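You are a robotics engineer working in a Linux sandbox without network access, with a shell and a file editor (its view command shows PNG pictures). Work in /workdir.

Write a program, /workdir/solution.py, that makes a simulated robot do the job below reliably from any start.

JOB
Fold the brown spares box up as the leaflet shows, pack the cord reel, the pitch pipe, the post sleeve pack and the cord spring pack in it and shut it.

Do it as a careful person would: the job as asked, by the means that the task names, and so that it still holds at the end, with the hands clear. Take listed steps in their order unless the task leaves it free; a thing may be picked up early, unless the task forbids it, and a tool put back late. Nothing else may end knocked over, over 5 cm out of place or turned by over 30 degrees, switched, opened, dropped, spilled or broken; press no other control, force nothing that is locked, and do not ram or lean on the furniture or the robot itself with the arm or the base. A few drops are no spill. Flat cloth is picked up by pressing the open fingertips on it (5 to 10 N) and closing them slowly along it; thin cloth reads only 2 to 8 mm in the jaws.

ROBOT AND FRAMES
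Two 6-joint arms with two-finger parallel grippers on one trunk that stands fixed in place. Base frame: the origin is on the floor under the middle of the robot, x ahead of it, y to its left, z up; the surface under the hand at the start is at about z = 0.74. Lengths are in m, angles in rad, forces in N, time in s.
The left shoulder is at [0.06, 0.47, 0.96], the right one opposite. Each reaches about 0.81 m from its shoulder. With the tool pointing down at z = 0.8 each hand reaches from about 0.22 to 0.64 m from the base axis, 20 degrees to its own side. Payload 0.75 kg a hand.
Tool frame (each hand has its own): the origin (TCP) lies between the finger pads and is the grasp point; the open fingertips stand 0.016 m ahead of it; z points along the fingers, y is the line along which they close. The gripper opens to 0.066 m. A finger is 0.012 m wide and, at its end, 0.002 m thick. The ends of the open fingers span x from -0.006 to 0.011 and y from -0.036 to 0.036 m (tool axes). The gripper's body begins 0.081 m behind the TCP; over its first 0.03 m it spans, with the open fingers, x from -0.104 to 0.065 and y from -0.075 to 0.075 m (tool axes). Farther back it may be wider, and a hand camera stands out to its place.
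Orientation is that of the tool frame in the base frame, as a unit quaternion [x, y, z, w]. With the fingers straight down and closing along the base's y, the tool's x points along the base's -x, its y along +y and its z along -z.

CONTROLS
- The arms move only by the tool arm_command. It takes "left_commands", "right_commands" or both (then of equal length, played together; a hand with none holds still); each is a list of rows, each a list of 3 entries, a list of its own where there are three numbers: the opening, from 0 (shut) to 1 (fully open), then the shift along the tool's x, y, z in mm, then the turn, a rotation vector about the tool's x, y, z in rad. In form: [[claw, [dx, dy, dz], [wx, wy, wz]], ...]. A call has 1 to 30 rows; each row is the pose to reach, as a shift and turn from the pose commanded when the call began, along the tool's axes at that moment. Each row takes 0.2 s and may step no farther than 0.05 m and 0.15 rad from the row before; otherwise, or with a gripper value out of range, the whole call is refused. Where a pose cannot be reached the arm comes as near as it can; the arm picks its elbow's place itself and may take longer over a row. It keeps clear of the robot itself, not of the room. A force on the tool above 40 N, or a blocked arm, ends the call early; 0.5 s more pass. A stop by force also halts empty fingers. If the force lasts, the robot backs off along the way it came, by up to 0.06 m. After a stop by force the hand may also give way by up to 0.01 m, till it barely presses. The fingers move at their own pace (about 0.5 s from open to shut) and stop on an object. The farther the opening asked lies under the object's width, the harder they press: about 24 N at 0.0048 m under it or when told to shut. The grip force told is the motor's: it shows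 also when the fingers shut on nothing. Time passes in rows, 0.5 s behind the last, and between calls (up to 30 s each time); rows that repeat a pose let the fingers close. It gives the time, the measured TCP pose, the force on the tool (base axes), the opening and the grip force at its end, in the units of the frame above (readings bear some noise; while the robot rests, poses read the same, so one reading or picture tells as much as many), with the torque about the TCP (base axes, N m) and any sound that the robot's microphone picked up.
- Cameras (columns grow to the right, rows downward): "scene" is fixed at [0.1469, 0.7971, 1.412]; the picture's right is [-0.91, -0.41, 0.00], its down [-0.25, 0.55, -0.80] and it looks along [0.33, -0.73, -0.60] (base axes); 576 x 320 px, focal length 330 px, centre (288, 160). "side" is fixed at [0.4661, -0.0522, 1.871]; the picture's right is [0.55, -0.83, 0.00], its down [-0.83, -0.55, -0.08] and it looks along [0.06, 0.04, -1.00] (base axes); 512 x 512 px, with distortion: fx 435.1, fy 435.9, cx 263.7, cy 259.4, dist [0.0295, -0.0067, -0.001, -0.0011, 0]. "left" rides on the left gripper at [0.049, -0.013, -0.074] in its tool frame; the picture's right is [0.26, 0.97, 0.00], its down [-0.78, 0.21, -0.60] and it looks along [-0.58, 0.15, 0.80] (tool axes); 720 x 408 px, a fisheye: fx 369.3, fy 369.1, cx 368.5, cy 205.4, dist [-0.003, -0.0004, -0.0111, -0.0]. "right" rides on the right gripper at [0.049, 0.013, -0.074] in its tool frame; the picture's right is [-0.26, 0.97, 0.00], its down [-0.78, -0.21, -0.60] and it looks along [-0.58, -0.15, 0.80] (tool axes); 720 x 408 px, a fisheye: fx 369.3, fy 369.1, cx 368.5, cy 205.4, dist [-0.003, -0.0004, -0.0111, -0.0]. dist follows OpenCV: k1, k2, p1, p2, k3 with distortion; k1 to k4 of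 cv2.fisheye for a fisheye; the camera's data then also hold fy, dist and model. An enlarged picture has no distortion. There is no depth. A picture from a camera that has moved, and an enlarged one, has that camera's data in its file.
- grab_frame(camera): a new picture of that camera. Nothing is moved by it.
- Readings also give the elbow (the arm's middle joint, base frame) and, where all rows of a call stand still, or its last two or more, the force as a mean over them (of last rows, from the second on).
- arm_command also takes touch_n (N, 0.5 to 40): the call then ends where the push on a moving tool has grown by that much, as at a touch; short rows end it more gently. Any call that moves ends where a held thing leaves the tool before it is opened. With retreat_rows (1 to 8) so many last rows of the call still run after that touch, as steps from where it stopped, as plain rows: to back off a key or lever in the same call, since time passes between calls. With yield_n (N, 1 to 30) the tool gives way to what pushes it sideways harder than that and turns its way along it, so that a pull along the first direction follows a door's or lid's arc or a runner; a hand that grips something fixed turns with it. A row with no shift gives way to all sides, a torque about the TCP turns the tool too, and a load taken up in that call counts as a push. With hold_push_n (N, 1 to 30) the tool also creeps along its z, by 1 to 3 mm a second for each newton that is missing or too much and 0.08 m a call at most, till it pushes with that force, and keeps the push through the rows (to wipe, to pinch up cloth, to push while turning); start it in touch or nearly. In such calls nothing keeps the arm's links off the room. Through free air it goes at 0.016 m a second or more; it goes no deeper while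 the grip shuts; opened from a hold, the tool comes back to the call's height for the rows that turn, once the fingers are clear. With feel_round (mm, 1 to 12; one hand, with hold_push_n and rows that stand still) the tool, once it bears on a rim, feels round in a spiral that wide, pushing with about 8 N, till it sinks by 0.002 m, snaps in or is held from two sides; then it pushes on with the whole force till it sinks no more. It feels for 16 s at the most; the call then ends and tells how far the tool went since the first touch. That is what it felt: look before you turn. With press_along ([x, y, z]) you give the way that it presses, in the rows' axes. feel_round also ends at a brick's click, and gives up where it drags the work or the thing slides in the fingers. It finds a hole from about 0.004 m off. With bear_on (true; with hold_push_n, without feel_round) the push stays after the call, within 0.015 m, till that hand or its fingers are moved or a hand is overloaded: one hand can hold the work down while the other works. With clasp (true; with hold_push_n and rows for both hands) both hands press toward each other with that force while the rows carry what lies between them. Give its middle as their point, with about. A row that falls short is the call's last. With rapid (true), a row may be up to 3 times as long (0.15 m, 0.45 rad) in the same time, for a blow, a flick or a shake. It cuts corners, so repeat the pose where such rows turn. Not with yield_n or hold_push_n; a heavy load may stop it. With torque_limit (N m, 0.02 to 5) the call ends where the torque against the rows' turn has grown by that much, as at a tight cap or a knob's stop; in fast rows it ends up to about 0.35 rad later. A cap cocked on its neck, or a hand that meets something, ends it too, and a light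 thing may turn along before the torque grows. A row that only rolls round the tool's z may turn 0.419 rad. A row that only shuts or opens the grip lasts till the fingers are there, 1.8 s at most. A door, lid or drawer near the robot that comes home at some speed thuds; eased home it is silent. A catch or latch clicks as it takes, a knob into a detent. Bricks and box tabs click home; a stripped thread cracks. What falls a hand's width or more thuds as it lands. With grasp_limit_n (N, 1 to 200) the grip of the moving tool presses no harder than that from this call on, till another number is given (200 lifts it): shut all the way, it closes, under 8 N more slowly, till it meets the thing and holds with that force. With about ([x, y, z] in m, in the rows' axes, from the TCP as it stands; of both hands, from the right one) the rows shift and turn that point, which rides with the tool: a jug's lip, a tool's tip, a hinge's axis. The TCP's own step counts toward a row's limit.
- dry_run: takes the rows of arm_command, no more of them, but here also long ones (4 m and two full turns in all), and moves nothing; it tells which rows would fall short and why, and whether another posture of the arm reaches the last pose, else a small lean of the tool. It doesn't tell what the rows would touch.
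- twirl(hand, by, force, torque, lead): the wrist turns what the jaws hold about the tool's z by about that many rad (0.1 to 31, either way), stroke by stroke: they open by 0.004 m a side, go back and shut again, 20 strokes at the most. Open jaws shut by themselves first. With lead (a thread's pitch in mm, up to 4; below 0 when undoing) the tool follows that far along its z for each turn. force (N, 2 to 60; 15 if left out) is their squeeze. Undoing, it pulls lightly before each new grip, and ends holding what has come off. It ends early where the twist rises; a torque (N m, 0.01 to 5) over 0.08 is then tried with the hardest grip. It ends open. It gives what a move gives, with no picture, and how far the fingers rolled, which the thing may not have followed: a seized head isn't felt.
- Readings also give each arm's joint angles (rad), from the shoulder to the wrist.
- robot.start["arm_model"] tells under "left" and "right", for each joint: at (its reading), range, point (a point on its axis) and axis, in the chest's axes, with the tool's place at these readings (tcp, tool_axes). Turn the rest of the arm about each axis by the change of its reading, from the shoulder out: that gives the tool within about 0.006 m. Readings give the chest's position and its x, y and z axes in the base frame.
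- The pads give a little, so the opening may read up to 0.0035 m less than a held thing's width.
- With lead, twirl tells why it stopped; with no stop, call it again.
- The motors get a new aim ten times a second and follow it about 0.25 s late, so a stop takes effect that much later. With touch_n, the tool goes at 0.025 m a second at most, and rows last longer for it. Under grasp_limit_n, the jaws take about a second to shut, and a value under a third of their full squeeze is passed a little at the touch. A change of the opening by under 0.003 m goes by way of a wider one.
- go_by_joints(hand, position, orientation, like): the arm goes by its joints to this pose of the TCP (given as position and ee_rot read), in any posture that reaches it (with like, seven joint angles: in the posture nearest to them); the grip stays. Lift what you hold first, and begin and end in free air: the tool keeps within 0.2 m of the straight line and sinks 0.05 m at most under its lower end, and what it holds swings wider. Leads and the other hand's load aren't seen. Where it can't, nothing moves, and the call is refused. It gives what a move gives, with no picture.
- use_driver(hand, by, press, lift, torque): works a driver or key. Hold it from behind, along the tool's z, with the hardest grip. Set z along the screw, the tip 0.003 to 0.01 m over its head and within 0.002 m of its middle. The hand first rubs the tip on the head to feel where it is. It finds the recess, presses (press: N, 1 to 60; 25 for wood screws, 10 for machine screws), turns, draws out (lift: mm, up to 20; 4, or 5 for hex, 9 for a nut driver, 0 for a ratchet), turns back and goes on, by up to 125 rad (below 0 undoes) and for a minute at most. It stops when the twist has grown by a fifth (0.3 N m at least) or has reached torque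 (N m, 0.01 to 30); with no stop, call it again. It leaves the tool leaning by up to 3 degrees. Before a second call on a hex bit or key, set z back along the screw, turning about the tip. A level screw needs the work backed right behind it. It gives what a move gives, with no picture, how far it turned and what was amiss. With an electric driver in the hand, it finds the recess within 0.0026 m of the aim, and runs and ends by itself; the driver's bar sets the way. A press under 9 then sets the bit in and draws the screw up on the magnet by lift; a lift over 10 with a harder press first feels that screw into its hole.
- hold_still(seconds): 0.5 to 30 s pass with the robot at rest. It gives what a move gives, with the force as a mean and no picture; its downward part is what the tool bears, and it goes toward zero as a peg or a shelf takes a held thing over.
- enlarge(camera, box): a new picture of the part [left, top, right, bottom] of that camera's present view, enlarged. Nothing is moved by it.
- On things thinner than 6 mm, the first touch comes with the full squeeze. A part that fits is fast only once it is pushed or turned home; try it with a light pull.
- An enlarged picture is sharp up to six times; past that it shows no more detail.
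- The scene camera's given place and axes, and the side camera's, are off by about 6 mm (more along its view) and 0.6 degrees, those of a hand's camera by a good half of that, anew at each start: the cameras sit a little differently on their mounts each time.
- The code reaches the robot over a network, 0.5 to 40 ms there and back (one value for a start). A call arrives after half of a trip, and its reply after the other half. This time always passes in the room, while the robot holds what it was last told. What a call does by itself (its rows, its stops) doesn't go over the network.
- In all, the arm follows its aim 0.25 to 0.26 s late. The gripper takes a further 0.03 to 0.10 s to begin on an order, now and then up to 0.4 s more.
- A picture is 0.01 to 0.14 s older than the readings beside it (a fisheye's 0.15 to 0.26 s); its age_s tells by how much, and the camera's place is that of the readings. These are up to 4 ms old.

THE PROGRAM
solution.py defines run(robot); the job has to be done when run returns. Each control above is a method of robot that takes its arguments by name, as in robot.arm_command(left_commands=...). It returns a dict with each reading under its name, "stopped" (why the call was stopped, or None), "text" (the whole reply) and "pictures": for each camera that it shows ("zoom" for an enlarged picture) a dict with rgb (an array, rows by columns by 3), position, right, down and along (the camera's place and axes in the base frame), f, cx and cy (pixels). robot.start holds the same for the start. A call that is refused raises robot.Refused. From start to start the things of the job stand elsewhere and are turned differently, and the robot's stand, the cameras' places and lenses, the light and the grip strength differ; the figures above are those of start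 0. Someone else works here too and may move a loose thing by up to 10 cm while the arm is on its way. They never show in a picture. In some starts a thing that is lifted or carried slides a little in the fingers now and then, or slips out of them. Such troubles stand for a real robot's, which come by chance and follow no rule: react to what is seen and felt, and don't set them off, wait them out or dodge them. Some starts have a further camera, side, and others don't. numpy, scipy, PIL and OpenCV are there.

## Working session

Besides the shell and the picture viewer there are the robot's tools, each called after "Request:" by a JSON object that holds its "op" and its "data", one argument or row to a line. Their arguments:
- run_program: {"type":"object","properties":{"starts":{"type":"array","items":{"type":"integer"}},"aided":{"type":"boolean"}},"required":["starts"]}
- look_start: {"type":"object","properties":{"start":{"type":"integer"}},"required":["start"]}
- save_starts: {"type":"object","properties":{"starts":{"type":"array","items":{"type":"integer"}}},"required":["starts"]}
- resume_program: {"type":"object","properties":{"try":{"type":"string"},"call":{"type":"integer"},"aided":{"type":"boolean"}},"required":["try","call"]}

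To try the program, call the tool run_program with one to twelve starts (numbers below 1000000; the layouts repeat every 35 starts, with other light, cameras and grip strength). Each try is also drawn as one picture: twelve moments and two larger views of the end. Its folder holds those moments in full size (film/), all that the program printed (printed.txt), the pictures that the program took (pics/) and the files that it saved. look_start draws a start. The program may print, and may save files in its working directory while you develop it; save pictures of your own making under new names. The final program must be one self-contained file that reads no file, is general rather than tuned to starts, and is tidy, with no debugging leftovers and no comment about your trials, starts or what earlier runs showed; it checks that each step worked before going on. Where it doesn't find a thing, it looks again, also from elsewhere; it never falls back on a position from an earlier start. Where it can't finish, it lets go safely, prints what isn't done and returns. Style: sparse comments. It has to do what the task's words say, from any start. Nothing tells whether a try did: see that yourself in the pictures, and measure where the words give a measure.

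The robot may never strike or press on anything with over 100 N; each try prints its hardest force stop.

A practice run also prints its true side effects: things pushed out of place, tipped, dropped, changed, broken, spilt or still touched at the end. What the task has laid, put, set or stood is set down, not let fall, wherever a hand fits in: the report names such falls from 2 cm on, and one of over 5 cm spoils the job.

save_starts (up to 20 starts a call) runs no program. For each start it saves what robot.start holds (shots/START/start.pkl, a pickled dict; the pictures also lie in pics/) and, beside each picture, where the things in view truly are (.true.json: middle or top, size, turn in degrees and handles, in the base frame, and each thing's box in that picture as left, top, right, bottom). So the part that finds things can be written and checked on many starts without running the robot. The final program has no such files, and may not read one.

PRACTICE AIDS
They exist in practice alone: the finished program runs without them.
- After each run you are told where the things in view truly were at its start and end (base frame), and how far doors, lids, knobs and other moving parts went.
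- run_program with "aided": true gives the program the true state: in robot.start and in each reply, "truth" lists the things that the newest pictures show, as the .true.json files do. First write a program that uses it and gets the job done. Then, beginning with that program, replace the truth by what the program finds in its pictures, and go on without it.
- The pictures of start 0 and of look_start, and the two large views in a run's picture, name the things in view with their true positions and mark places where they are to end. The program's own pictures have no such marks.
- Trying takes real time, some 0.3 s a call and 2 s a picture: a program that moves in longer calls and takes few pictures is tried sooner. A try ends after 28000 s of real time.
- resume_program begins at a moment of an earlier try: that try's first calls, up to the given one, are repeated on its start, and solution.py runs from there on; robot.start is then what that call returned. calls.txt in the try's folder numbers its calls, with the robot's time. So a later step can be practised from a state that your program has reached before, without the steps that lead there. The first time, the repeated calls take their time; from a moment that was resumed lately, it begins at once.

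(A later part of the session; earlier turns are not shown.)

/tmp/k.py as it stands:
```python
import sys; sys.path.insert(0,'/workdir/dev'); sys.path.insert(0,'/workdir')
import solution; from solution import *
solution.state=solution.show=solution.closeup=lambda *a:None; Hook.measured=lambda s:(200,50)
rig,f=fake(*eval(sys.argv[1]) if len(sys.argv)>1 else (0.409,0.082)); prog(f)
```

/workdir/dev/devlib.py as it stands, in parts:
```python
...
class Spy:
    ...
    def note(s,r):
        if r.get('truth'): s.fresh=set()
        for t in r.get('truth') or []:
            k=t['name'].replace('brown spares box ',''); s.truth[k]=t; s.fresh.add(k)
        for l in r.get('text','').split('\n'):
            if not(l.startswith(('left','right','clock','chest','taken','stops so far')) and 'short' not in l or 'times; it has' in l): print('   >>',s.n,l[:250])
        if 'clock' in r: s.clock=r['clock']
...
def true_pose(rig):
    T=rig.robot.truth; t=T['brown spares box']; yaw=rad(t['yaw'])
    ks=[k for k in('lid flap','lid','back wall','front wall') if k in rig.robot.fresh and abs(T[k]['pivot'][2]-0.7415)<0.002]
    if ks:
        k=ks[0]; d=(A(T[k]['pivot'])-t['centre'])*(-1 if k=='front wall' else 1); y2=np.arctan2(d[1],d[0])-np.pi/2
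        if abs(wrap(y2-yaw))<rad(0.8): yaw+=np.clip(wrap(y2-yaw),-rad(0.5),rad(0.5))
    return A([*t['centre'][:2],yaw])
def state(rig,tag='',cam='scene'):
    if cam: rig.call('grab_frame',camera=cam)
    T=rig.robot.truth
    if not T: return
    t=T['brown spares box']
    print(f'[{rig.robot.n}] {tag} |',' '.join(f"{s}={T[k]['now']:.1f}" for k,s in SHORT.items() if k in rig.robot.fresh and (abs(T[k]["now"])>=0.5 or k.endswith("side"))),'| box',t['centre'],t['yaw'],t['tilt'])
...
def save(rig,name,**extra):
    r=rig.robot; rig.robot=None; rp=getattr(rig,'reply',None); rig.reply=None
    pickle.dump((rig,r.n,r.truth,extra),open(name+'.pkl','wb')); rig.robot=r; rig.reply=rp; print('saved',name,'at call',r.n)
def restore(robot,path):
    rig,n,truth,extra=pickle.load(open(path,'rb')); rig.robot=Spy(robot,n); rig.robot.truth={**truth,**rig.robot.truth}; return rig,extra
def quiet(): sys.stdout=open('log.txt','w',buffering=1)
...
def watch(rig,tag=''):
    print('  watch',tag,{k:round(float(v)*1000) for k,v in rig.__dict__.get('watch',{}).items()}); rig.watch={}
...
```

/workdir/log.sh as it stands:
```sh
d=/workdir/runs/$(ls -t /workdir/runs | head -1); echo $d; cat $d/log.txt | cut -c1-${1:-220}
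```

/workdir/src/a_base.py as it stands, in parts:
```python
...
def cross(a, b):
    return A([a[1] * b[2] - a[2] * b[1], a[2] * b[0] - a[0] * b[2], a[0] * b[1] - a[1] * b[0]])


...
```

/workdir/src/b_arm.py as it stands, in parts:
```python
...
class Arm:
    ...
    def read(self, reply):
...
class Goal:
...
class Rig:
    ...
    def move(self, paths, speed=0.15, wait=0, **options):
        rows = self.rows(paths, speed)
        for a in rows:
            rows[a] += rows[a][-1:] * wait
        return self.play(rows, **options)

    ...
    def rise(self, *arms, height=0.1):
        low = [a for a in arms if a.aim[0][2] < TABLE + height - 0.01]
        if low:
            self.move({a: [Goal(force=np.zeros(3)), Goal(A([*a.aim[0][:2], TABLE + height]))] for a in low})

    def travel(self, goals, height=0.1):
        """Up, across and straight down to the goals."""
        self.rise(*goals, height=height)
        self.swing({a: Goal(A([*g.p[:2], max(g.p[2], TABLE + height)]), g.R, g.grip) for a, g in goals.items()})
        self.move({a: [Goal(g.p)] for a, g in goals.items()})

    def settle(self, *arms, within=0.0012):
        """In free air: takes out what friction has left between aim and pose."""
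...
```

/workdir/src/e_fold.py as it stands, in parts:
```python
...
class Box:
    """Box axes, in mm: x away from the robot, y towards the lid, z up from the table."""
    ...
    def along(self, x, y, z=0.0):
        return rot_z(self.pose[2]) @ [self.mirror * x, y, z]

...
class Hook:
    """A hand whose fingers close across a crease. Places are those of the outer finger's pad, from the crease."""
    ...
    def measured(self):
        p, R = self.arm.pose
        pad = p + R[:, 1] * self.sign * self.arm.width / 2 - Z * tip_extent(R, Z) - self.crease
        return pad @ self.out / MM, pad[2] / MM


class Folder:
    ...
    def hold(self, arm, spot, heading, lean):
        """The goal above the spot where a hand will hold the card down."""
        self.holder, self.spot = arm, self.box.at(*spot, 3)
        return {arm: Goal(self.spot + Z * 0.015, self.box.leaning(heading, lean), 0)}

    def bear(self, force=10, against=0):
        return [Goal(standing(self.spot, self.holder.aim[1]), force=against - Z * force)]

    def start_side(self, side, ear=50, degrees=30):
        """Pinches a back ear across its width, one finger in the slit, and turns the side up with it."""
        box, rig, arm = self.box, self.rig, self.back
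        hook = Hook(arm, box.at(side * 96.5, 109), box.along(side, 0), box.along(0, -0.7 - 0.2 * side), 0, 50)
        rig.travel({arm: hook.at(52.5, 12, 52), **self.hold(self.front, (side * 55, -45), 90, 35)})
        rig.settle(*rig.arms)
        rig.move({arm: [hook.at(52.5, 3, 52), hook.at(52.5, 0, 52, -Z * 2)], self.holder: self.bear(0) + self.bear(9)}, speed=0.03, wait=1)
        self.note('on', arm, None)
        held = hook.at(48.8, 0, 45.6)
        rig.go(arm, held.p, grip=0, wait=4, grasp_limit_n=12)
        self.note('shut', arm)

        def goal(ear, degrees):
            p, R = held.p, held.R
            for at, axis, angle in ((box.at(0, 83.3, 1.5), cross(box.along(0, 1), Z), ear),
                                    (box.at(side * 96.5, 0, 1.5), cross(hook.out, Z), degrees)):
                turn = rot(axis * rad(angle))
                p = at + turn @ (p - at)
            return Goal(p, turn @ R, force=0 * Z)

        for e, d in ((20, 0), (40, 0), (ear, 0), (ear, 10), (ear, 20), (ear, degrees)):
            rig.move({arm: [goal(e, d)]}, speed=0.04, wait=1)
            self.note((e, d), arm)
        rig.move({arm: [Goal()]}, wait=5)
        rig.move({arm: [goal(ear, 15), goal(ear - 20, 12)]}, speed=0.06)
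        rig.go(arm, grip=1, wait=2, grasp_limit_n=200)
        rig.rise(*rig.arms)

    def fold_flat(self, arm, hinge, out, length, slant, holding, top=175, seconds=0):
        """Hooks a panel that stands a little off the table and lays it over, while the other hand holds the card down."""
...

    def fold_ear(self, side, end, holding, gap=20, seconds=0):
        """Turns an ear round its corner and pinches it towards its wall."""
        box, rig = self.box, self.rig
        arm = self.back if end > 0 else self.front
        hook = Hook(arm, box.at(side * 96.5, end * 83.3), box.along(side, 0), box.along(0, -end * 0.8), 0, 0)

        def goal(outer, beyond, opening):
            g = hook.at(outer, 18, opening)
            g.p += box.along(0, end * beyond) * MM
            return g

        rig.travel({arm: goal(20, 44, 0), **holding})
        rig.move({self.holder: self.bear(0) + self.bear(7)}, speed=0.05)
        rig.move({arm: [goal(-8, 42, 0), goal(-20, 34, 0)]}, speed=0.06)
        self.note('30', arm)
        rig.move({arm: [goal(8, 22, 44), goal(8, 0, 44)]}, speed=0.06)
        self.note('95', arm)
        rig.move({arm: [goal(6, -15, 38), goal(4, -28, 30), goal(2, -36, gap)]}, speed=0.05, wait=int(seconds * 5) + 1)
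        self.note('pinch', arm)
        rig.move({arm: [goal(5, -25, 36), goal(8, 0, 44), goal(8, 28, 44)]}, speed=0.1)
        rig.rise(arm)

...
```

Request:
{"op": "resume_program", "data": {
  "try": "021_start5",
  "call": 76,
  "aided": true
}}

```text
start 5: the program ran to its end; ended at 122 s after 50 calls; force stops 0; side effects: none; picture: runs/035_start5/film.png
truly, at the start (base frame, m): brown spares box middle [0.419, 0.119, 0.741], turned -172.0 degrees; cord reel middle [0.348, 0.378, 0.751], turned 176.0 degrees; brown spares box inside top [0.419, 0.117, 0.743], turned -172.0 degrees; pitch pipe middle [0.539, 0.362, 0.749], turned -23.0 degrees; post sleeve pack middle [0.317, -0.304, 0.75], turned -81.0 degrees; cord spring pack middle [0.388, -0.306, 0.749], turned -107.0 degrees; brown spares box right lid wing middle [0.34, -0.117, 0.741], turned to 0.0 degrees (shut 90.0, open 0.0); brown spares box right back ear middle [0.314, -0.009, 0.741], turned to 0.0 degrees (shut 90.0, open 0.0); brown spares box lid middle [0.45, -0.098, 0.741], turned to 0.0 degrees (shut 90.0, open 0.0); brown spares box back wall middle [0.435, 0.008, 0.741], turned to -0.0 degrees (shut 90.0, open 0.0); brown spares box front wall middle [0.403, 0.23, 0.741], turned to -0.0 degrees (shut 90.0, open 0.0); brown spares box wall top middle [0.398, 0.259, 0.741], turned to -0.0 degrees (shut 90.0, open 0.0); brown spares box right front ear middle [0.282, 0.213, 0.741], turned to -0.0 degrees (shut 90.0, open 0.0); brown spares box inner wall middle [0.394, 0.287, 0.741], turned to -0.0 degrees (shut 90.0, open 0.0); brown spares box lid flap middle [0.465, -0.199, 0.741], turned to 0.0 degrees (shut 90.0, open 0.0); brown spares box right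 side middle [0.298, 0.102, 0.741], turned to 0.0 degrees (shut 90.0, open 0.0)
truly, at the end (base frame, m): brown spares box middle [0.412, 0.08, 0.742], turned -177.0 degrees; cord reel middle [0.348, 0.378, 0.751], turned 176.0 degrees; brown spares box inside top [0.412, 0.079, 0.743], turned -177.0 degrees; pitch pipe middle [0.539, 0.362, 0.749], turned -23.0 degrees; post sleeve pack middle [0.317, -0.304, 0.75], turned -81.0 degrees; cord spring pack middle [0.388, -0.306, 0.749], turned -107.0 degrees; brown spares box right back ear middle [0.298, -0.037, 0.754], turned to 17.5 degrees (shut 90.0, open 0.0); brown spares box right side middle [0.291, 0.073, 0.745], turned to 8.6 degrees (shut 90.0, open 0.0); brown spares box front wall middle [0.406, 0.193, 0.742], turned to 0.1 degrees (shut 90.0, open 0.0); brown spares box right front ear middle [0.284, 0.186, 0.745], turned to 0.0 degrees (shut 90.0, open 0.0); brown spares box wall top middle [0.404, 0.221, 0.742], turned to -0.0 degrees (shut 90.0, open 0.0); brown spares box right lid wing middle [0.313, -0.148, 0.742], turned to 0.4 degrees (shut 90.0, open 0.0); brown spares box back wall middle [0.419, -0.032, 0.742], turned to -0.0 degrees (shut 90.0, open 0.0); brown spares box inner wall middle [0.403, 0.25, 0.742], turned to -0.0 degrees (shut 90.0, open 0.0); brown spares box lid middle [0.425, -0.138, 0.741], turned to 0.0 degrees (shut 90.0, open 0.0); brown spares box left side middle [0.534, 0.087, 0.746], turned to 9.5 degrees (shut 90.0, open 0.0)
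truly, parts that move: brown spares box right lid wing turns from 90 (shut) to 0 (open) degrees: 0 at the start, 0 to 0.4 on the way, 0.4 at the end; brown spares box right back ear turns from 90 (shut) to 0 (open) degrees: 0 at the start, 0 to 38.3 on the way, 17.5 at the end; brown spares box lid turns from 90 (shut) to 0 (open) degrees: 0 at the start, -0.1 to 0 on the way, 0 at the end; brown spares box back wall turns from 90 (shut) to 0 (open) degrees: -0 at the start, -0 to -0 on the way, -0 at the end; brown spares box front wall turns from 90 (shut) to 0 (open) degrees: -0 at the start, -0 to 0.1 on the way, 0.1 at the end; brown spares box wall top turns from 90 (shut) to 0 (open) degrees: -0 at the start, -0 to -0 on the way, -0 at the end; brown spares box right front ear turns from 90 (shut) to 0 (open) degrees: -0 at the start, -0 to -0 on the way, 0 at the end; brown spares box inner wall turns from 90 (shut) to 0 (open) degrees: -0 at the start, -0 to -0 on the way, -0 at the end
```

```bash
cd /workdir && ./log.sh
```

```text
/workdir/runs/035_start5
  on: p [124.7 109.5   3.4] err [ 1.7  0.5 -0.6] F [-15.   7.   5.] w 52.4 [82]  | RS=0.2 LS=0.2 | box [0.409, 0.082, 0.741] -178.0 0
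  shut: p [123.6 109.6   3.5] err [ 1.1  0.6 -0.5] F [11. -7. -0.] w 44.8 [84]  | RS=0.2 LS=0.2 | box [0.41, 0.081, 0.741] -177.0 0
  (20, 0): p [123.3 109.9   5.5] err [ 0.8  3.3 -7.1] F [-2.  2. -5.] w 44.8 [86]  | RS=0.2 LS=-0.0 LBE=4.0 | box [0.41, 0.081, 0.741] -177.0 0
  (40, 0): p [123.8 108.5  10.8] err [ 1.3  7.2 -9.2] F [-6.  6. -4.] w 44.8 [88]  | RS=0.2 LS=0.0 LBE=12.3 | box [0.41, 0.081, 0.741] -177.0 0
  (50, 0): p [125.1 107.4  13. ] err [ 2.6  9.5 -9.8] F [-12.  11.   0.] w 44.8 [90]  | RS=0.2 LS=0.2 LBE=15.6 | box [0.411, 0.081, 0.741] -177.0 0
  (50, 10): p [122.8 107.   18. ] err [ 4.4  9.1 -9. ] F [13. -3. -6.] w 44.8 [92]  | RS=0.2 LS=9.3 LBE=18.0 | box [0.411, 0.081, 0.741] -177.0 0
  (50, 20): p [119.1 105.7  23.9] err [ 5.4  7.8 -6.5] F [12. -4. -5.] w 44.9 [94]  | RS=0.2 LS=17.9 LBE=23.1 | box [0.411, 0.081, 0.741] -177.0 0
  (50, 30): p [113.9 104.2  29.4] err [ 5.5  6.3 -3.5] F [10. -1. -6.] w 44.9 [96]  | RS=0.2 LS=27.2 LBE=28.0 | box [0.411, 0.081, 0.741] -177.0 0
[101] sync | RS=0.2 LS=9.5 LBE=17.1 | box [0.411, 0.081, 0.741] -177.0 0
  watch  {'hands': 21, 'plat': 117, '-foot': -586, 'body z': 28, 'elbow': 83, 'q4': 32}
  on: p [-124.1  108.4    4.5] err [-1.1 -0.6  1.8] F [-2.  4.  9.] w 51.2 [107]  | RS=0.2 LS=9.5 | box [0.411, 0.08, 0.741] -177.0 0
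  shut: p [-123.8  108.6    2.9] err [-1.3 -0.4  0.2] F [-2.  5.  8.] w 44.7 [109]  | RS=0.0 LS=9.5 | box [0.412, 0.081, 0.741] -177.0 0
  (20, 0): p [-123.8  108.4    8.4] err [-1.3  1.3 -3. ] F [-0. -1. -7.] w 44.7 [111]  | RS=0.3 LS=9.5 RBE=9.6 | box [0.412, 0.081, 0.741] -177.0 0
  (40, 0): p [-123.7  107.5   12.4] err [-1.2  5.2 -6.6] F [ 1.  3. -7.] w 44.7 [113]  | RS=0.8 LS=9.5 RBE=16.0 | box [0.412, 0.08, 0.741] -177.0 0
  (50, 0): p [-123.6  106.7   13.8] err [-1.1  7.8 -8.1] F [-2.  8. -5.] w 44.7 [115]  | RS=0.9 LS=9.5 RBE=19.0 | box [0.412, 0.08, 0.741] -177.0 0
  (50, 10): p [-120.2  102.8   23.8] err [-1.7  3.9 -2.3] F [-7. 11.  3.] w 44.7 [117]  | RS=9.4 LS=9.5 RBE=31.8 | box [0.412, 0.08, 0.741] -177.0 0
  (50, 20): p [-116.   101.8   28.2] err [-2.1  2.9 -1.4] F [-9. 11.  4.] w 44.7 [119]  | RS=18.3 LS=9.5 RBE=34.6 | box [0.412, 0.08, 0.741] -177.0 0
  (50, 30): p [-111.   100.3   31.7] err [-2.2  1.4 -0.5] F [-10.  10.   5.] w 44.7 [121]  | RS=27.0 LS=9.5 RBE=38.0 | box [0.412, 0.08, 0.741] -177.0 0
[126] sync | RS=8.6 LS=9.5 RBE=17.5 | box [0.412, 0.08, 0.742] -177.0 0
  watch  {'hands': 68, 'plat': 42, '-foot': -482, 'body z': 43, 'elbow': 124, 'q4': 42}
saved a at call 126
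```

```bash
cd /workdir
cat > solution.py <<'E'
import sys; sys.path.insert(0,'/workdir/dev')
from devlib import *
def prog(f):
    rig=f.rig
    f.fold_flat(f.front,(96.5,-15),(1,0),50.8,(0,0.45),f.hold(f.back,(-55,15),-90,40),seconds=1); f.sync(); watch(rig)
    f.fold_flat(f.back,(-96.5,15),(-1,0),50.8,(0,-0.4),f.hold(f.front,(55,-15),90,40),seconds=1); f.sync(); watch(rig)
def run(robot):
    quiet(); rig,ex_=restore(robot,'/workdir/runs/035_start5/a.pkl')
    f=Folder(rig,Box(ex_['box'])); prog(f); save(rig,'a',box=f.box.pose)
E
python3 /tmp/k.py
```

```text
  watch  {'hands': 42, 'plat': 99, '-foot': -586, 'body z': 34, 'elbow': 72, 'q4': 47}
  watch  {'hands': 38, 'plat': 15, '-foot': -509, 'body z': 34, 'elbow': 113, 'q4': 52}
```

Request:
{"op": "resume_program", "data": {
  "try": "035_start5",
  "call": 126,
  "aided": true
}}

```text
start 5: the program ran to its end; ended at 161 s after 36 calls; force stops 0; side effects: none; picture: runs/036_start5/film.png
truly, at the start (base frame, m): brown spares box middle [0.419, 0.119, 0.741], turned -172.0 degrees; cord reel middle [0.348, 0.378, 0.751], turned 176.0 degrees; brown spares box inside top [0.419, 0.117, 0.743], turned -172.0 degrees; pitch pipe middle [0.539, 0.362, 0.749], turned -23.0 degrees; post sleeve pack middle [0.317, -0.304, 0.75], turned -81.0 degrees; cord spring pack middle [0.388, -0.306, 0.749], turned -107.0 degrees; brown spares box right lid wing middle [0.34, -0.117, 0.741], turned to 0.0 degrees (shut 90.0, open 0.0); brown spares box right back ear middle [0.314, -0.009, 0.741], turned to 0.0 degrees (shut 90.0, open 0.0); brown spares box lid middle [0.45, -0.098, 0.741], turned to 0.0 degrees (shut 90.0, open 0.0); brown spares box back wall middle [0.435, 0.008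, 0.741], turned to -0.0 degrees (shut 90.0, open 0.0); brown spares box front wall middle [0.403, 0.23, 0.741], turned to -0.0 degrees (shut 90.0, open 0.0); brown spares box wall top middle [0.398, 0.259, 0.741], turned to -0.0 degrees (shut 90.0, open 0.0); brown spares box right front ear middle [0.282, 0.213, 0.741], turned to -0.0 degrees (shut 90.0, open 0.0); brown spares box inner wall middle [0.394, 0.287, 0.741], turned to -0.0 degrees (shut 90.0, open 0.0); brown spares box lid flap middle [0.465, -0.199, 0.741], turned to 0.0 degrees (shut 90.0, open 0.0); brown spares box right side middle [0.298, 0.102, 0.741], turned to 0.0 degrees (shut 90.0, open 0.0)
truly, at the end (base frame, m): brown spares box middle [0.407, 0.089, 0.741], turned -176.0 degrees; cord reel middle [0.348, 0.378, 0.751], turned 176.0 degrees; brown spares box inside top [0.407, 0.087, 0.743], turned -176.0 degrees; pitch pipe middle [0.539, 0.362, 0.749], turned -23.0 degrees; post sleeve pack middle [0.317, -0.304, 0.75], turned -81.0 degrees; cord spring pack middle [0.388, -0.306, 0.749], turned -107.0 degrees; brown spares box right side middle [0.304, 0.081, 0.766], turned to 76.3 degrees (shut 90.0, open 0.0); brown spares box left side middle [0.517, 0.097, 0.763], turned to 57.1 degrees (shut 90.0, open 0.0); brown spares box right back ear middle [0.31, -0.031, 0.765], turned to -7.3 degrees (shut 90.0, open 0.0); brown spares box left front ear middle [0.508, 0.21, 0.763], turned to 0.1 degrees (shut 90.0, open 0.0); brown spares box front wall middle [0.398, 0.201, 0.742], turned to 0.9 degrees (shut 90.0, open 0.0); brown spares box back wall middle [0.415, -0.023, 0.742], turned to 0.1 degrees (shut 90.0, open 0.0); brown spares box left back ear middle [0.519, -0.013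, 0.767], turned to 16.0 degrees (shut 90.0, open 0.0); brown spares box right front ear middle [0.291, 0.192, 0.765], turned to -10.5 degrees (shut 90.0, open 0.0); brown spares box wall top middle [0.396, 0.23, 0.742], turned to 0.1 degrees (shut 90.0, open 0.0); brown spares box inner wall middle [0.394, 0.258, 0.743], turned to 0.3 degrees (shut 90.0, open 0.0)
truly, parts that move: brown spares box right lid wing turns from 90 (shut) to 0 (open) degrees: 0 at the start, 0 to 0.4 on the way, 0.4 at the end; brown spares box right back ear turns from 90 (shut) to 0 (open) degrees: 0 at the start, -29.1 to 38.3 on the way, -7.3 at the end; brown spares box lid turns from 90 (shut) to 0 (open) degrees: 0 at the start, -0.1 to 0 on the way, 0 at the end; brown spares box back wall turns from 90 (shut) to 0 (open) degrees: -0 at the start, -4.3 to 0.2 on the way, 0.1 at the end; brown spares box front wall turns from 90 (shut) to 0 (open) degrees: -0 at the start, -0 to 1.1 on the way, 0.9 at the end; brown spares box wall top turns from 90 (shut) to 0 (open) degrees: -0 at the start, -0 to 0.1 on the way, 0.1 at the end; brown spares box right front ear turns from 90 (shut) to 0 (open) degrees: -0 at the start, -29 to 0.5 on the way, -10.5 at the end; brown spares box inner wall turns from 90 (shut) to 0 (open) degrees: -0 at the start, -0 to 0.3 on the way, 0.3 at the end
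```

```bash
cd /workdir && ./log.sh
```

```text
/workdir/runs/036_start5
  pushed: p [113.3 -19.6   8. ] err [-0.4 -2.4  0.4] F [13.  3. -0.] w 65.9 [134]  | RS=8.6 LS=9.4 RBE=17.5 LBE=17.1 | box [0.412, 0.081, 0.741] -177.0 0
  20: p [109.7 -20.   20.3] err [-1.  -2.9  0.4] F [21.  7. -3.] w 65.9 [136]  | RS=8.6 LS=23.6 RBE=17.5 LBE=17.1 | box [0.412, 0.081, 0.741] -177.0 0
  50: p [ 95.9 -20.3  39.6] err [ 0.3 -3.1  3.2] F [19.  6.  0.] w 65.9 [138]  | RS=8.6 LS=50.6 RBE=17.5 LBE=17.1 | box [0.412, 0.081, 0.741] -177.0 0
  100: p [ 60.1 -19.6  46.9] err [ 1.  -2.4  1.4] F [16.  7. -0.] w 65.9 [140]  | RS=8.6 LS=96.5 RBE=17.5 LBE=17.1 | box [0.412, 0.081, 0.741] -177.0 0
  top: p [ 52.9 -20.8  35.7] err [25.5 -3.6 21.9] F [14.  1. 18.] w 65.9 [141]  | RS=8.6 LS=109.2 RFE=0.5 RBE=17.5 LBE=16.4 FW=1.1 BW=-4.3 | box [0.411, 0.082, 0.743] -176.0 1
[144] sync | RS=8.6 LS=57.7 RFE=0.5 RBE=17.5 LBE=16.0 FW=0.6 | box [0.401, 0.085, 0.742] -174.0 0
  watch  {'hands': 42, 'plat': 106, '-foot': -585, 'body z': 34, 'elbow': 79, 'q4': 53}
  pushed: p [-115.1   17.6    6.5] err [-1.3  0.6 -0.9] F [-17.  14.   5.] w 65.9 [152]  | RS=8.5 LS=57.7 RFE=0.5 RBE=17.5 LBE=16.0 FW=0.6 | box [0.401, 0.085, 0.741] -174.0 0
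  20: p [-112.8   15.4   15.2] err [-2.1 -1.6 -4.7] F [-12.   5.  -5.] w 65.9 [154]  | RS=18.6 LS=57.7 RFE=0.5 RBE=17.5 LBE=16.0 FW=0.6 | box [0.402, 0.086, 0.741] -175.0 0
  50: p [-97.1  12.3  37.3] err [-1.5 -4.7  1. ] F [-10.   4.  -2.] w 65.9 [156]  | RS=50.4 LS=57.7 RFE=0.5 RBE=17.5 LBE=16.0 FW=0.6 | box [0.403, 0.087, 0.741] -175.0 0
  100: p [-60.5  12.7  49.2] err [-1.5 -4.3  3.7] F [-14.  13.   4.] w 65.9 [158]  | RS=96.7 LS=57.7 RFE=0.5 RBE=17.4 LBE=16.0 FW=0.6 | box [0.403, 0.087, 0.742] -175.0 0
  top: p [-33.4   9.3  25.1] err [-6.  -7.6 11.4] F [-14.  12.  18.] w 65.9 [159]  | RS=147.5 LS=57.1 RFE=-29.0 RBE=-29.1 LBE=16.0 FW=0.9 | box [0.407, 0.089, 0.741] -176.0 0
[162] sync | RS=76.3 LS=57.1 RFE=-10.5 RBE=-7.3 LBE=16.0 FW=0.9 | box [0.407, 0.089, 0.741] -176.0 0
  watch  {'hands': 38, 'plat': 13, '-foot': -490, 'body z': 34, 'elbow': 114, 'q4': 49}
saved a at call 162
```

```bash
cd /workdir
python3 - <<'E'
s=open('/workdir/src/e_fold.py').read()
s=s.replace("ear=50, degrees=30)","ear=50, degrees=30, squeeze=12)").replace("grasp_limit_n=12)","grasp_limit_n=squeeze)")
s=s.replace("((20, 0), (40, 0), (ear, 0), (ear, 10), (ear, 20), (ear, degrees))","((ear, 10), (ear, 20), (ear, degrees))")
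s=s.replace("[goal(ear, 15), goal(ear - 20, 12)]","[goal(ear, 15), goal(ear / 2, 10)]")
open('/workdir/src/e_fold.py','w').write(s)
E
cat > solution.py <<'E'
import sys; sys.path.insert(0,'/workdir/dev')
from devlib import *
def prog(f):
    rig=f.rig
    f.start_side(1,0,30,20); f.sync(); watch(rig)
    f.start_side(-1,15,30,12); f.sync(); watch(rig)
    if not isinstance(rig.robot,Fake): save(rig,'a',box=f.box.pose)
def run(robot):
    quiet(); rig,ex_=restore(robot,'/workdir/runs/021_start5/a.pkl')
    f=Folder(rig,Box(ex_['box'])); prog(f)
E
python3 /tmp/k.py
```

```text
  watch  {'hands': 9000, 'plat': 150, '-foot': -579, 'body z': 22, 'elbow': 96, 'q4': 30}
  watch  {'hands': 69, 'plat': 31, '-foot': -472, 'body z': 43, 'elbow': 129, 'q4': 38}
```

Request:
{"op": "resume_program", "data": {
  "try": "021_start5",
  "call": 76,
  "aided": true
}}

```text
start 5: the program ran to its end; ended at 115 s after 36 calls; force stops 0; side effects: none; picture: runs/037_start5/film.png
truly, at the start (base frame, m): brown spares box middle [0.419, 0.119, 0.741], turned -172.0 degrees; cord reel middle [0.348, 0.378, 0.751], turned 176.0 degrees; brown spares box inside top [0.419, 0.117, 0.743], turned -172.0 degrees; pitch pipe middle [0.539, 0.362, 0.749], turned -23.0 degrees; post sleeve pack middle [0.317, -0.304, 0.75], turned -81.0 degrees; cord spring pack middle [0.388, -0.306, 0.749], turned -107.0 degrees; brown spares box right lid wing middle [0.34, -0.117, 0.741], turned to 0.0 degrees (shut 90.0, open 0.0); brown spares box right back ear middle [0.314, -0.009, 0.741], turned to 0.0 degrees (shut 90.0, open 0.0); brown spares box lid middle [0.45, -0.098, 0.741], turned to 0.0 degrees (shut 90.0, open 0.0); brown spares box back wall middle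 [0.435, 0.008, 0.741], turned to -0.0 degrees (shut 90.0, open 0.0); brown spares box front wall middle [0.403, 0.23, 0.741], turned to -0.0 degrees (shut 90.0, open 0.0); brown spares box wall top middle [0.398, 0.259, 0.741], turned to -0.0 degrees (shut 90.0, open 0.0); brown spares box right front ear middle [0.282, 0.213, 0.741], turned to -0.0 degrees (shut 90.0, open 0.0); brown spares box inner wall middle [0.394, 0.287, 0.741], turned to -0.0 degrees (shut 90.0, open 0.0); brown spares box lid flap middle [0.465, -0.199, 0.741], turned to 0.0 degrees (shut 90.0, open 0.0); brown spares box right side middle [0.298, 0.102, 0.741], turned to 0.0 degrees (shut 90.0, open 0.0)
truly, at the end (base frame, m): brown spares box middle [0.419, 0.089, 0.742], turned -176.0 degrees; cord reel middle [0.348, 0.378, 0.751], turned 176.0 degrees; brown spares box inside top [0.419, 0.087, 0.743], turned -176.0 degrees; pitch pipe middle [0.539, 0.362, 0.749], turned -23.0 degrees; post sleeve pack middle [0.317, -0.304, 0.75], turned -81.0 degrees; cord spring pack middle [0.388, -0.306, 0.749], turned -107.0 degrees; brown spares box right back ear middle [0.304, -0.03, 0.742], turned to -0.0 degrees (shut 90.0, open 0.0); brown spares box right side middle [0.297, 0.081, 0.742], turned to 0.0 degrees (shut 90.0, open 0.0); brown spares box front wall middle [0.412, 0.201, 0.742], turned to 0.0 degrees (shut 90.0, open 0.0); brown spares box right front ear middle [0.29, 0.194, 0.742], turned to 0.0 degrees (shut 90.0, open 0.0); brown spares box right lid wing middle [0.322, -0.14, 0.742], turned to 0.4 degrees (shut 90.0, open 0.0); brown spares box wall top middle [0.41, 0.23, 0.742], turned to 0.0 degrees (shut 90.0, open 0.0); brown spares box back wall middle [0.426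, -0.023, 0.742], turned to -0.0 degrees (shut 90.0, open 0.0); brown spares box inner wall middle [0.408, 0.258, 0.742], turned to 0.0 degrees (shut 90.0, open 0.0); brown spares box lid middle [0.433, -0.13, 0.742], turned to -0.0 degrees (shut 90.0, open 0.0); brown spares box left side middle [0.541, 0.097, 0.746], turned to 9.9 degrees (shut 90.0, open 0.0)
truly, parts that move: brown spares box right lid wing turns from 90 (shut) to 0 (open) degrees: 0 at the start, 0 to 0.4 on the way, 0.4 at the end; brown spares box right back ear turns from 90 (shut) to 0 (open) degrees: 0 at the start, 0 to 0.1 on the way, -0 at the end; brown spares box lid turns from 90 (shut) to 0 (open) degrees: 0 at the start, 0 to 0 on the way, -0 at the end; brown spares box back wall turns from 90 (shut) to 0 (open) degrees: -0 at the start, -0 to -0 on the way, -0 at the end; brown spares box front wall turns from 90 (shut) to 0 (open) degrees: -0 at the start, -0 to 0.1 on the way, 0 at the end; brown spares box wall top turns from 90 (shut) to 0 (open) degrees: -0 at the start, -0 to -0 on the way, 0 at the end; brown spares box right front ear turns from 90 (shut) to 0 (open) degrees: -0 at the start, -0 to -0 on the way, 0 at the end; brown spares box inner wall turns from 90 (shut) to 0 (open) degrees: -0 at the start, -0 to -0 on the way, 0 at the end
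```

```bash
cd /workdir && ./log.sh
```

```text
/workdir/runs/037_start5
  on: p [124.2 109.    4. ] err [ 1.2  0.  -0. ] F [-11.   7.   5.] w 52.2 [82]  | RS=0.2 LS=0.2 | box [0.409, 0.082, 0.741] -178.0 0
  shut: p [123.1 108.7   3.3] err [ 0.6 -0.3 -0.7] F [14. -8.  2.] w 44.5 [84]  | RS=0.2 LS=0.2 | box [0.41, 0.082, 0.741] -177.0 0
  (0, 10): p [122.4 108.9   7.4] err [ 0.7 -0.1 -1.1] F [12. -5. -3.] w 44.7 [86]  | RS=0.2 LS=9.7 | box [0.41, 0.082, 0.741] -177.0 0
  (0, 20): p [120.7 109.3  11.9] err [ 0.7  0.3 -0.9] F [11. -6. -5.] w 44.7 [88]  | RS=0.2 LS=19.8 | box [0.41, 0.082, 0.741] -177.0 0
  (0, 30): p [118.5 109.4  15.5] err [ 0.7  0.4 -1.2] F [ 8. -3. -4.] w 44.5 [90]  | RS=0.2 LS=29.5 | box [0.41, 0.081, 0.741] -177.0 0
[95] sync | RS=0.2 LS=9.9 LBE=1.1 | box [0.407, 0.082, 0.742] -179.0 0
  watch  {'hands': 21, 'plat': 117, '-foot': -586, 'body z': 22, 'elbow': 87, 'q4': 34}
  on: p [-122.7  108.2    4.8] err [ 0.3 -0.8  2.1] F [-2.  4.  9.] w 51.2 [99]  | RS=0.2 LS=9.9 | box [0.408, 0.082, 0.741] -179.0 0
  shut: p [-123.4  108.8    3. ] err [-0.9 -0.2  0.3] F [-5.  6.  6.] w 44.7 [101]  | RS=0.0 LS=9.9 | box [0.408, 0.082, 0.741] -179.0 0
   >> 102 stopped in row 4 (right hand): the held thing left the tool; the commanded pose is now the measured one
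  (15, 10): p [-121.3  108.4   12.2] err [0. 0. 0.] F [-1.  2.  0.] w 27.9 [103]  | RS=0.0 LS=9.9 | box [0.408, 0.081, 0.741] -179.0 0
  (15, 20): p [-120.1  107.4   16.4] err [-1.8 -0.4 -1.3] F [-7.  7.  2.] w 0.0 [105]  | RS=0.0 LS=9.9 | box [0.408, 0.081, 0.741] -179.0 0
  (15, 30): p [-116.5  107.1   20.7] err [-1.4 -0.7 -0.5] F [-7.  6.  3.] w 0.0 [107]  | RS=0.0 LS=9.9 | box [0.408, 0.081, 0.741] -179.0 0
[112] sync | RS=0.0 LS=9.9 | box [0.419, 0.089, 0.742] -176.0 0
  watch  {'hands': 66, 'plat': 31, '-foot': -486, 'body z': 43, 'elbow': 121, 'q4': 39}
saved a at call 112
```

```bash
cd /workdir && cat > solution.py <<'E'
import sys; sys.path.insert(0,'/workdir/dev')
from devlib import *
def trial(f,side,slant,N,ear,deg,speed):
    box,rig,arm=f.box,f.rig,f.back
    hook=Hook(arm,box.at(side*96.5,109),box.along(side,0),box.along(0,-slant),0,50)
    rig.move({arm:[hook.at(52.5,10,52,0*Z)]},speed=0.06); rig.settle(arm)
    rig.move({arm:[hook.at(52.5,3,52),hook.at(52.5,0,52,-Z*2)]},speed=0.03,wait=1); u0=hook.measured()[1]
    held=hook.at(48.8,0,45.6); rig.go(arm,held.p,grip=0,wait=4,grasp_limit_n=N); o1,u1=hook.measured(); w=arm.width*1000
    def goal(ear,degrees):
        p,R=held.p,held.R
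        for at,axis,angle in((box.at(0,83.3,1.5),cross(box.along(0,1),Z),ear),(box.at(side*96.5,0,1.5),cross(hook.out,Z),degrees)):
            turn=rot(axis*rad(angle)); p=at+turn@(p-at)
        return Goal(p,turn@R,force=0*Z)
    st=rig.move({arm:[goal(ear,deg)]},speed=speed,wait=1)
    print(f'sl{slant} N{N} e{ear} d{deg} v{speed}: u {u0:.1f} {u1:.1f} o {o1:.1f} w {w:.1f} {arm.width*1000:.1f}',end=' '); state(rig,'','side')
    if not st: rig.move({arm:[goal(0,3)]},speed=0.06)
    rig.go(arm,grip=54/66,wait=2,grasp_limit_n=200)
    if rig.robot.truth: f.box=Box(true_pose(rig))
def prog(f):
    rig=f.rig; box=f.box; side=-1
    hook=Hook(f.back,box.at(side*96.5,109),box.along(side,0),box.along(0,-0.5),0,50)
    rig.travel({f.back:hook.at(52.5,12,52),**f.hold(f.front,(side*55,-45),90,35)})
    rig.move({f.holder:f.bear(0)+f.bear(9)},speed=0.05)
    for slant in (0.5,0.9):
        for N in (12,20,30):
            for ear,deg in((0,13),(15,10)): trial(f,side,slant,N,ear,deg,0.04)
    watch(rig)
def run(robot):
    quiet(); rig,ex_=restore(robot,'/workdir/runs/021_start5/a.pkl')
    f=Folder(rig,Box(ex_['box'])); prog(f)
E
python3 /tmp/k.py | tail -1 | cut -c1-50,600-
```

```text
sl0.5 N12 e0 d13 v0.04: u 50.0 50.0 o 200.0 w 0.0 sl0.9 N30 e15 d10 v0.04: u 50.0 50.0 o 200.0 w 0.0 0.0   watch  {'hands': 77, 'plat': 31, '-foot': -396, 'body z': 10, 'elbow': 170, 'q4': 38}
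```

Request:
{"op": "resume_program", "data": {
  "try": "021_start5",
  "call": 76,
  "aided": true
}}

```text
start 5: the program ran to its end; ended at 195 s after 95 calls; force stops 0; side effects: spares box right side is still touched; spares box right back ear is still touched; picture: runs/038_start5/film.png
truly, at the start (base frame, m): brown spares box middle [0.419, 0.119, 0.741], turned -172.0 degrees; cord reel middle [0.348, 0.378, 0.751], turned 176.0 degrees; brown spares box inside top [0.419, 0.117, 0.743], turned -172.0 degrees; pitch pipe middle [0.539, 0.362, 0.749], turned -23.0 degrees; post sleeve pack middle [0.317, -0.304, 0.75], turned -81.0 degrees; cord spring pack middle [0.388, -0.306, 0.749], turned -107.0 degrees; brown spares box right lid wing middle [0.34, -0.117, 0.741], turned to 0.0 degrees (shut 90.0, open 0.0); brown spares box right back ear middle [0.314, -0.009, 0.741], turned to 0.0 degrees (shut 90.0, open 0.0); brown spares box lid middle [0.45, -0.098, 0.741], turned to 0.0 degrees (shut 90.0, open 0.0); brown spares box back wall middle [0.435, 0.008, 0.741], turned to -0.0 degrees (shut 90.0, open 0.0); brown spares box front wall middle [0.403, 0.23, 0.741], turned to -0.0 degrees (shut 90.0, open 0.0); brown spares box wall top middle [0.398, 0.259, 0.741], turned to -0.0 degrees (shut 90.0, open 0.0); brown spares box right front ear middle [0.282, 0.213, 0.741], turned to -0.0 degrees (shut 90.0, open 0.0); brown spares box inner wall middle [0.394, 0.287, 0.741], turned to -0.0 degrees (shut 90.0, open 0.0); brown spares box lid flap middle [0.465, -0.199, 0.741], turned to 0.0 degrees (shut 90.0, open 0.0); brown spares box right side middle [0.298, 0.102, 0.741], turned to 0.0 degrees (shut 90.0,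 open 0.0)
truly, at the end (base frame, m): brown spares box middle [0.489, 0.127, 0.742], turned -164.0 degrees; cord reel middle [0.348, 0.378, 0.751], turned 176.0 degrees; brown spares box inside top [0.489, 0.125, 0.743], turned -164.0 degrees; pitch pipe middle [0.539, 0.362, 0.749], turned -23.0 degrees; post sleeve pack middle [0.313, -0.305, 0.75], turned -74.0 degrees; cord spring pack middle [0.387, -0.312, 0.749], turned -101.0 degrees; brown spares box right back ear middle [0.403, -0.015, 0.741], turned to -0.0 degrees (shut 90.0, open 0.0); brown spares box right side middle [0.371, 0.093, 0.742], turned to 0.0 degrees (shut 90.0, open 0.0); brown spares box right front ear middle [0.34, 0.2, 0.742], turned to 0.1 degrees (shut 90.0, open 0.0); brown spares box right lid wing middle [0.444, -0.118, 0.742], turned to 0.4 degrees (shut 90.0, open 0.0); brown spares box back wall middle [0.52, 0.019, 0.741], turned to 0.0 degrees (shut 90.0, open 0.0); brown spares box front wall middle [0.457, 0.235, 0.742], turned to -0.0 degrees (shut 90.0, open 0.0); brown spares box wall top middle [0.449, 0.262, 0.741], turned to 0.0 degrees (shut 90.0, open 0.0); brown spares box lid middle [0.551, -0.083, 0.741], turned to -0.0 degrees (shut 90.0, open 0.0); brown spares box inner wall middle [0.441, 0.29, 0.742], turned to 0.0 degrees (shut 90.0, open 0.0); brown spares box lid flap middle [0.579, -0.182, 0.742], turned to 0.3 degrees (shut 90.0, open 0.0)
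truly, parts that move: brown spares box right lid wing turns from 90 (shut) to 0 (open) degrees: 0 at the start, 0 to 0.4 on the way, 0.4 at the end; brown spares box right back ear turns from 90 (shut) to 0 (open) degrees: 0 at the start, -0.7 to 8.6 on the way, -0 at the end; brown spares box lid turns from 90 (shut) to 0 (open) degrees: 0 at the start, -0.1 to 0.1 on the way, -0 at the end; brown spares box back wall turns from 90 (shut) to 0 (open) degrees: -0 at the start, -0.7 to 0.1 on the way, 0 at the end; brown spares box front wall turns from 90 (shut) to 0 (open) degrees: -0 at the start, -0 to 0.4 on the way, -0 at the end; brown spares box wall top turns from 90 (shut) to 0 (open) degrees: -0 at the start, -0 to -0 on the way, 0 at the end; brown spares box right front ear turns from 90 (shut) to 0 (open) degrees: -0 at the start, -0 to 0.1 on the way, 0.1 at the end; brown spares box inner wall turns from 90 (shut) to 0 (open) degrees: -0 at the start, -0 to -0 on the way, 0 at the end
```

```bash
cd /workdir && ./log.sh
```

```text
/workdir/runs/038_start5
   >> 85 stopped in row 5 (right hand): the held thing left the tool; the commanded pose is now the measured one
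sl0.5 N12 e0 d13 v0.04: u 1.9 0.5 o 48.6 w 44.7 24.6 [86]  | RS=0.3 LS=0.2 | box [0.409, 0.082, 0.741] -178.0 0
   >> 94 stopped in row 4 (right hand): the held thing left the tool; the commanded pose is now the measured one
sl0.5 N12 e15 d10 v0.04: u 2.0 0.5 o 47.9 w 44.7 27.4 [95]  | RS=0.1 LS=0.2 | box [0.412, 0.083, 0.742] -176.0 0
sl0.5 N20 e0 d13 v0.04: u 2.0 0.3 o 48.7 w 44.4 44.4 [103]  | RS=12.4 LS=0.2 | box [0.414, 0.084, 0.742] -176.0 0
sl0.5 N20 e15 d10 v0.04: u 2.0 0.5 o 50.4 w 44.4 44.4 [110]  | RS=9.3 LS=0.2 RBE=7.8 BW=-0.6 | box [0.417, 0.085, 0.742] -176.0 0
sl0.5 N30 e0 d13 v0.04: u 1.9 0.4 o 48.2 w 44.2 44.2 [117]  | RS=13.0 LS=0.2 | box [0.422, 0.087, 0.742] -175.0 0
sl0.5 N30 e15 d10 v0.04: u 2.1 0.6 o 49.7 w 44.2 44.2 [124]  | RS=10.3 LS=0.2 RBE=6.3 BW=-0.7 | box [0.425, 0.088, 0.742] -174.0 0
sl0.9 N12 e0 d13 v0.04: u 2.0 2.2 o 38.3 w 21.6 1.0 [132]  | RS=0.1 | box [0.403, 0.07, 0.741] -178.0 0
sl0.9 N12 e15 d10 v0.04: u 1.8 0.4 o 48.3 w 44.7 44.7 [139]  | RS=9.5 LS=0.3 RBE=8.6 BW=-0.5 | box [0.422, 0.077, 0.742] -176.0 0
sl0.9 N20 e0 d13 v0.04: u 1.6 0.2 o 48.5 w 44.4 44.4 [146]  | RS=12.8 LS=0.3 RBE=0.7 | box [0.425, 0.079, 0.742] -175.0 0
sl0.9 N20 e15 d10 v0.04: u 1.5 2.3 o 26.0 w 0.0 0.0 [153]  | RS=-0.0 LS=0.2 | box [0.439, 0.088, 0.742] -172.0 0
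sl0.9 N30 e0 d13 v0.04: u 1.8 2.2 o 26.2 w 0.0 0.0 [161]  | RS=-0.0 LS=0.2 | box [0.459, 0.104, 0.741] -167.0 0
sl0.9 N30 e15 d10 v0.04: u 1.6 1.9 o 24.5 w 0.0 0.0 [169]  | RS=-0.0 | box [0.475, 0.121, 0.742] -163.0 0
  watch  {'hands': 21, 'plat': 36, '-foot': -466, 'body z': 10, 'elbow': 132, 'q4': 41}
```

```bash
cd /workdir
python3 - <<'E'
s=open('/workdir/src/e_fold.py').read()
a=s.index("    def start_side(self"); b=s.index("    def fold_ear(")
new='''    def start_side(self, side):
        """Pinches a back ear across its width, one finger in the slit, and turns the side up enough to leave a gap."""
        box, rig, arm = self.box, self.rig, self.back
        hook = Hook(arm, box.at(side * 96.5, 109), box.along(side, 0), box.along(0, -0.7 - 0.2 * side), 0, 50)
        rig.travel({arm: hook.at(61.5, 12, 62), **self.hold(self.front, (side * 55, -45), 90, 35)})
        rig.settle(*rig.arms)
        rig.move({arm: [hook.at(61.5, 3, 62), hook.at(61.5, 0, 62, -Z * 2)], self.holder: self.bear(0) + self.bear(9)},
                 speed=0.03, wait=1)
        self.note('on', arm, None)
        rig.move({arm: [hook.at(56.5, 0, 52)]}, wait=2, grasp_limit_n=30)
        self.note('52', arm, None)
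        held = hook.at(48.8, 0, 45.6)
        rig.go(arm, held.p, grip=39 / 66, wait=3)
        self.note('shut', arm, None)

        def rolled(degrees, opening):
            at, turn = box.at(side * 96.5, 0, 1.5), rot(cross(hook.out, Z) * rad(degrees))
            return Goal(at + turn @ (held.p - at), turn @ held.R, opening / 66, 0 * Z)

        rig.move({arm: [rolled(5, 39)]}, speed=0.02)
        rig.move({arm: [rolled(17, 39), rolled(29, 39)]}, speed=0.05, wait=5)
        self.note('rolled', arm)
        rig.move({arm: [rolled(20, 39), rolled(11, 39)]}, speed=0.06)
        rig.move({arm: [rolled(11, 48.5)]}, wait=2, grasp_limit_n=200)
        rig.go(arm, arm.aim[0] + Z * 0.015, speed=0.05)
        rig.rise(*rig.arms)

    def fold_over(self, arm, hinge, out, length, slant, holding, top=175, seconds=0, force=4):
        """Hooks a panel that stands a little off the table and lays it over, while the other hand holds the card down."""
        box, rig = self.box, self.rig
        hook = Hook(arm, box.at(*hinge), box.along(*out), box.along(*slant), 10, length)
        rig.travel({arm: hook.at(length + 7, 20), **holding})
        rig.settle(*rig.arms)

        def behind(angle, r, force):
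            c, s = np.cos(rad(angle)), np.sin(rad(angle))
            return hook.at(r * c + 1.5 * s, r * s + 1.5 - 1.5 * c, force=force * (Z * c - hook.out * s))

        push = -hook.out * 5
        path = [hook.at(length + 7, 1.5), hook.at(length - 1, 1.5, force=push)]
        rig.move({arm: path, self.holder: self.bear(0) + self.bear(13, -push / 2)}, speed=0.04)
        path = [hook.at(length * np.cos(rad(a)) - 1, length * np.sin(rad(a)) - low, force=push + Z) for a, low in ((20, 7), (35, 8), (50, 10))]
        rig.move({arm: path}, speed=0.04)
        self.note('50', arm)
        path = [behind(angle, length - 12, 4) for angle in range(70, top, 15)] + [behind(top, length - 12, force)]
        rig.move({arm: path, self.holder: self.bear(13, -push / 2) * 4 + self.bear(10)}, speed=0.06, wait=int(seconds * 5))
        self.note('top', arm)
        rig.move({arm: [behind(angle, length - 10, 0) for angle in (140, 120, 100, 75)]}, speed=0.1)
        rig.rise(*rig.arms)

'''
open('/workdir/src/e_fold.py','w').write(s[:a]+new+s[b:])
E
cat > solution.py <<'E'
import sys; sys.path.insert(0,'/workdir/dev')
from devlib import *
def prog(f):
    rig=f.rig
    f.start_side(1); f.sync(); watch(rig)
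    f.start_side(-1); f.sync(); watch(rig)
    if not isinstance(rig.robot,Fake): save(rig,'a',box=f.box.pose)
    f.fold_over(f.front,(96.5,-15),(1,0),50.8,(0,0.45),f.hold(f.back,(-55,15),-90,40),160,6,7); f.sync(); watch(rig)
    f.fold_over(f.back,(-96.5,15),(-1,0),50.8,(0,-0.4),f.hold(f.front,(55,-15),90,40),160,6,7); f.sync(); watch(rig)
def run(robot):
    quiet(); rig,ex_=restore(robot,'/workdir/runs/021_start5/a.pkl')
    f=Folder(rig,Box(ex_['box'])); prog(f); save(rig,'b',box=f.box.pose)
E
python3 /tmp/k.py
```

```text
  watch  {'hands': 9000, 'plat': 148, '-foot': -583, 'body z': 23, 'elbow': 93, 'q4': 31}
  watch  {'hands': 69, 'plat': 27, '-foot': -470, 'body z': 43, 'elbow': 131, 'q4': 37}
  watch  {'hands': 41, 'plat': 99, '-foot': -586, 'body z': 34, 'elbow': 72, 'q4': 47}
  watch  {'hands': 37, 'plat': 15, '-foot': -509, 'body z': 34, 'elbow': 113, 'q4': 52}
```

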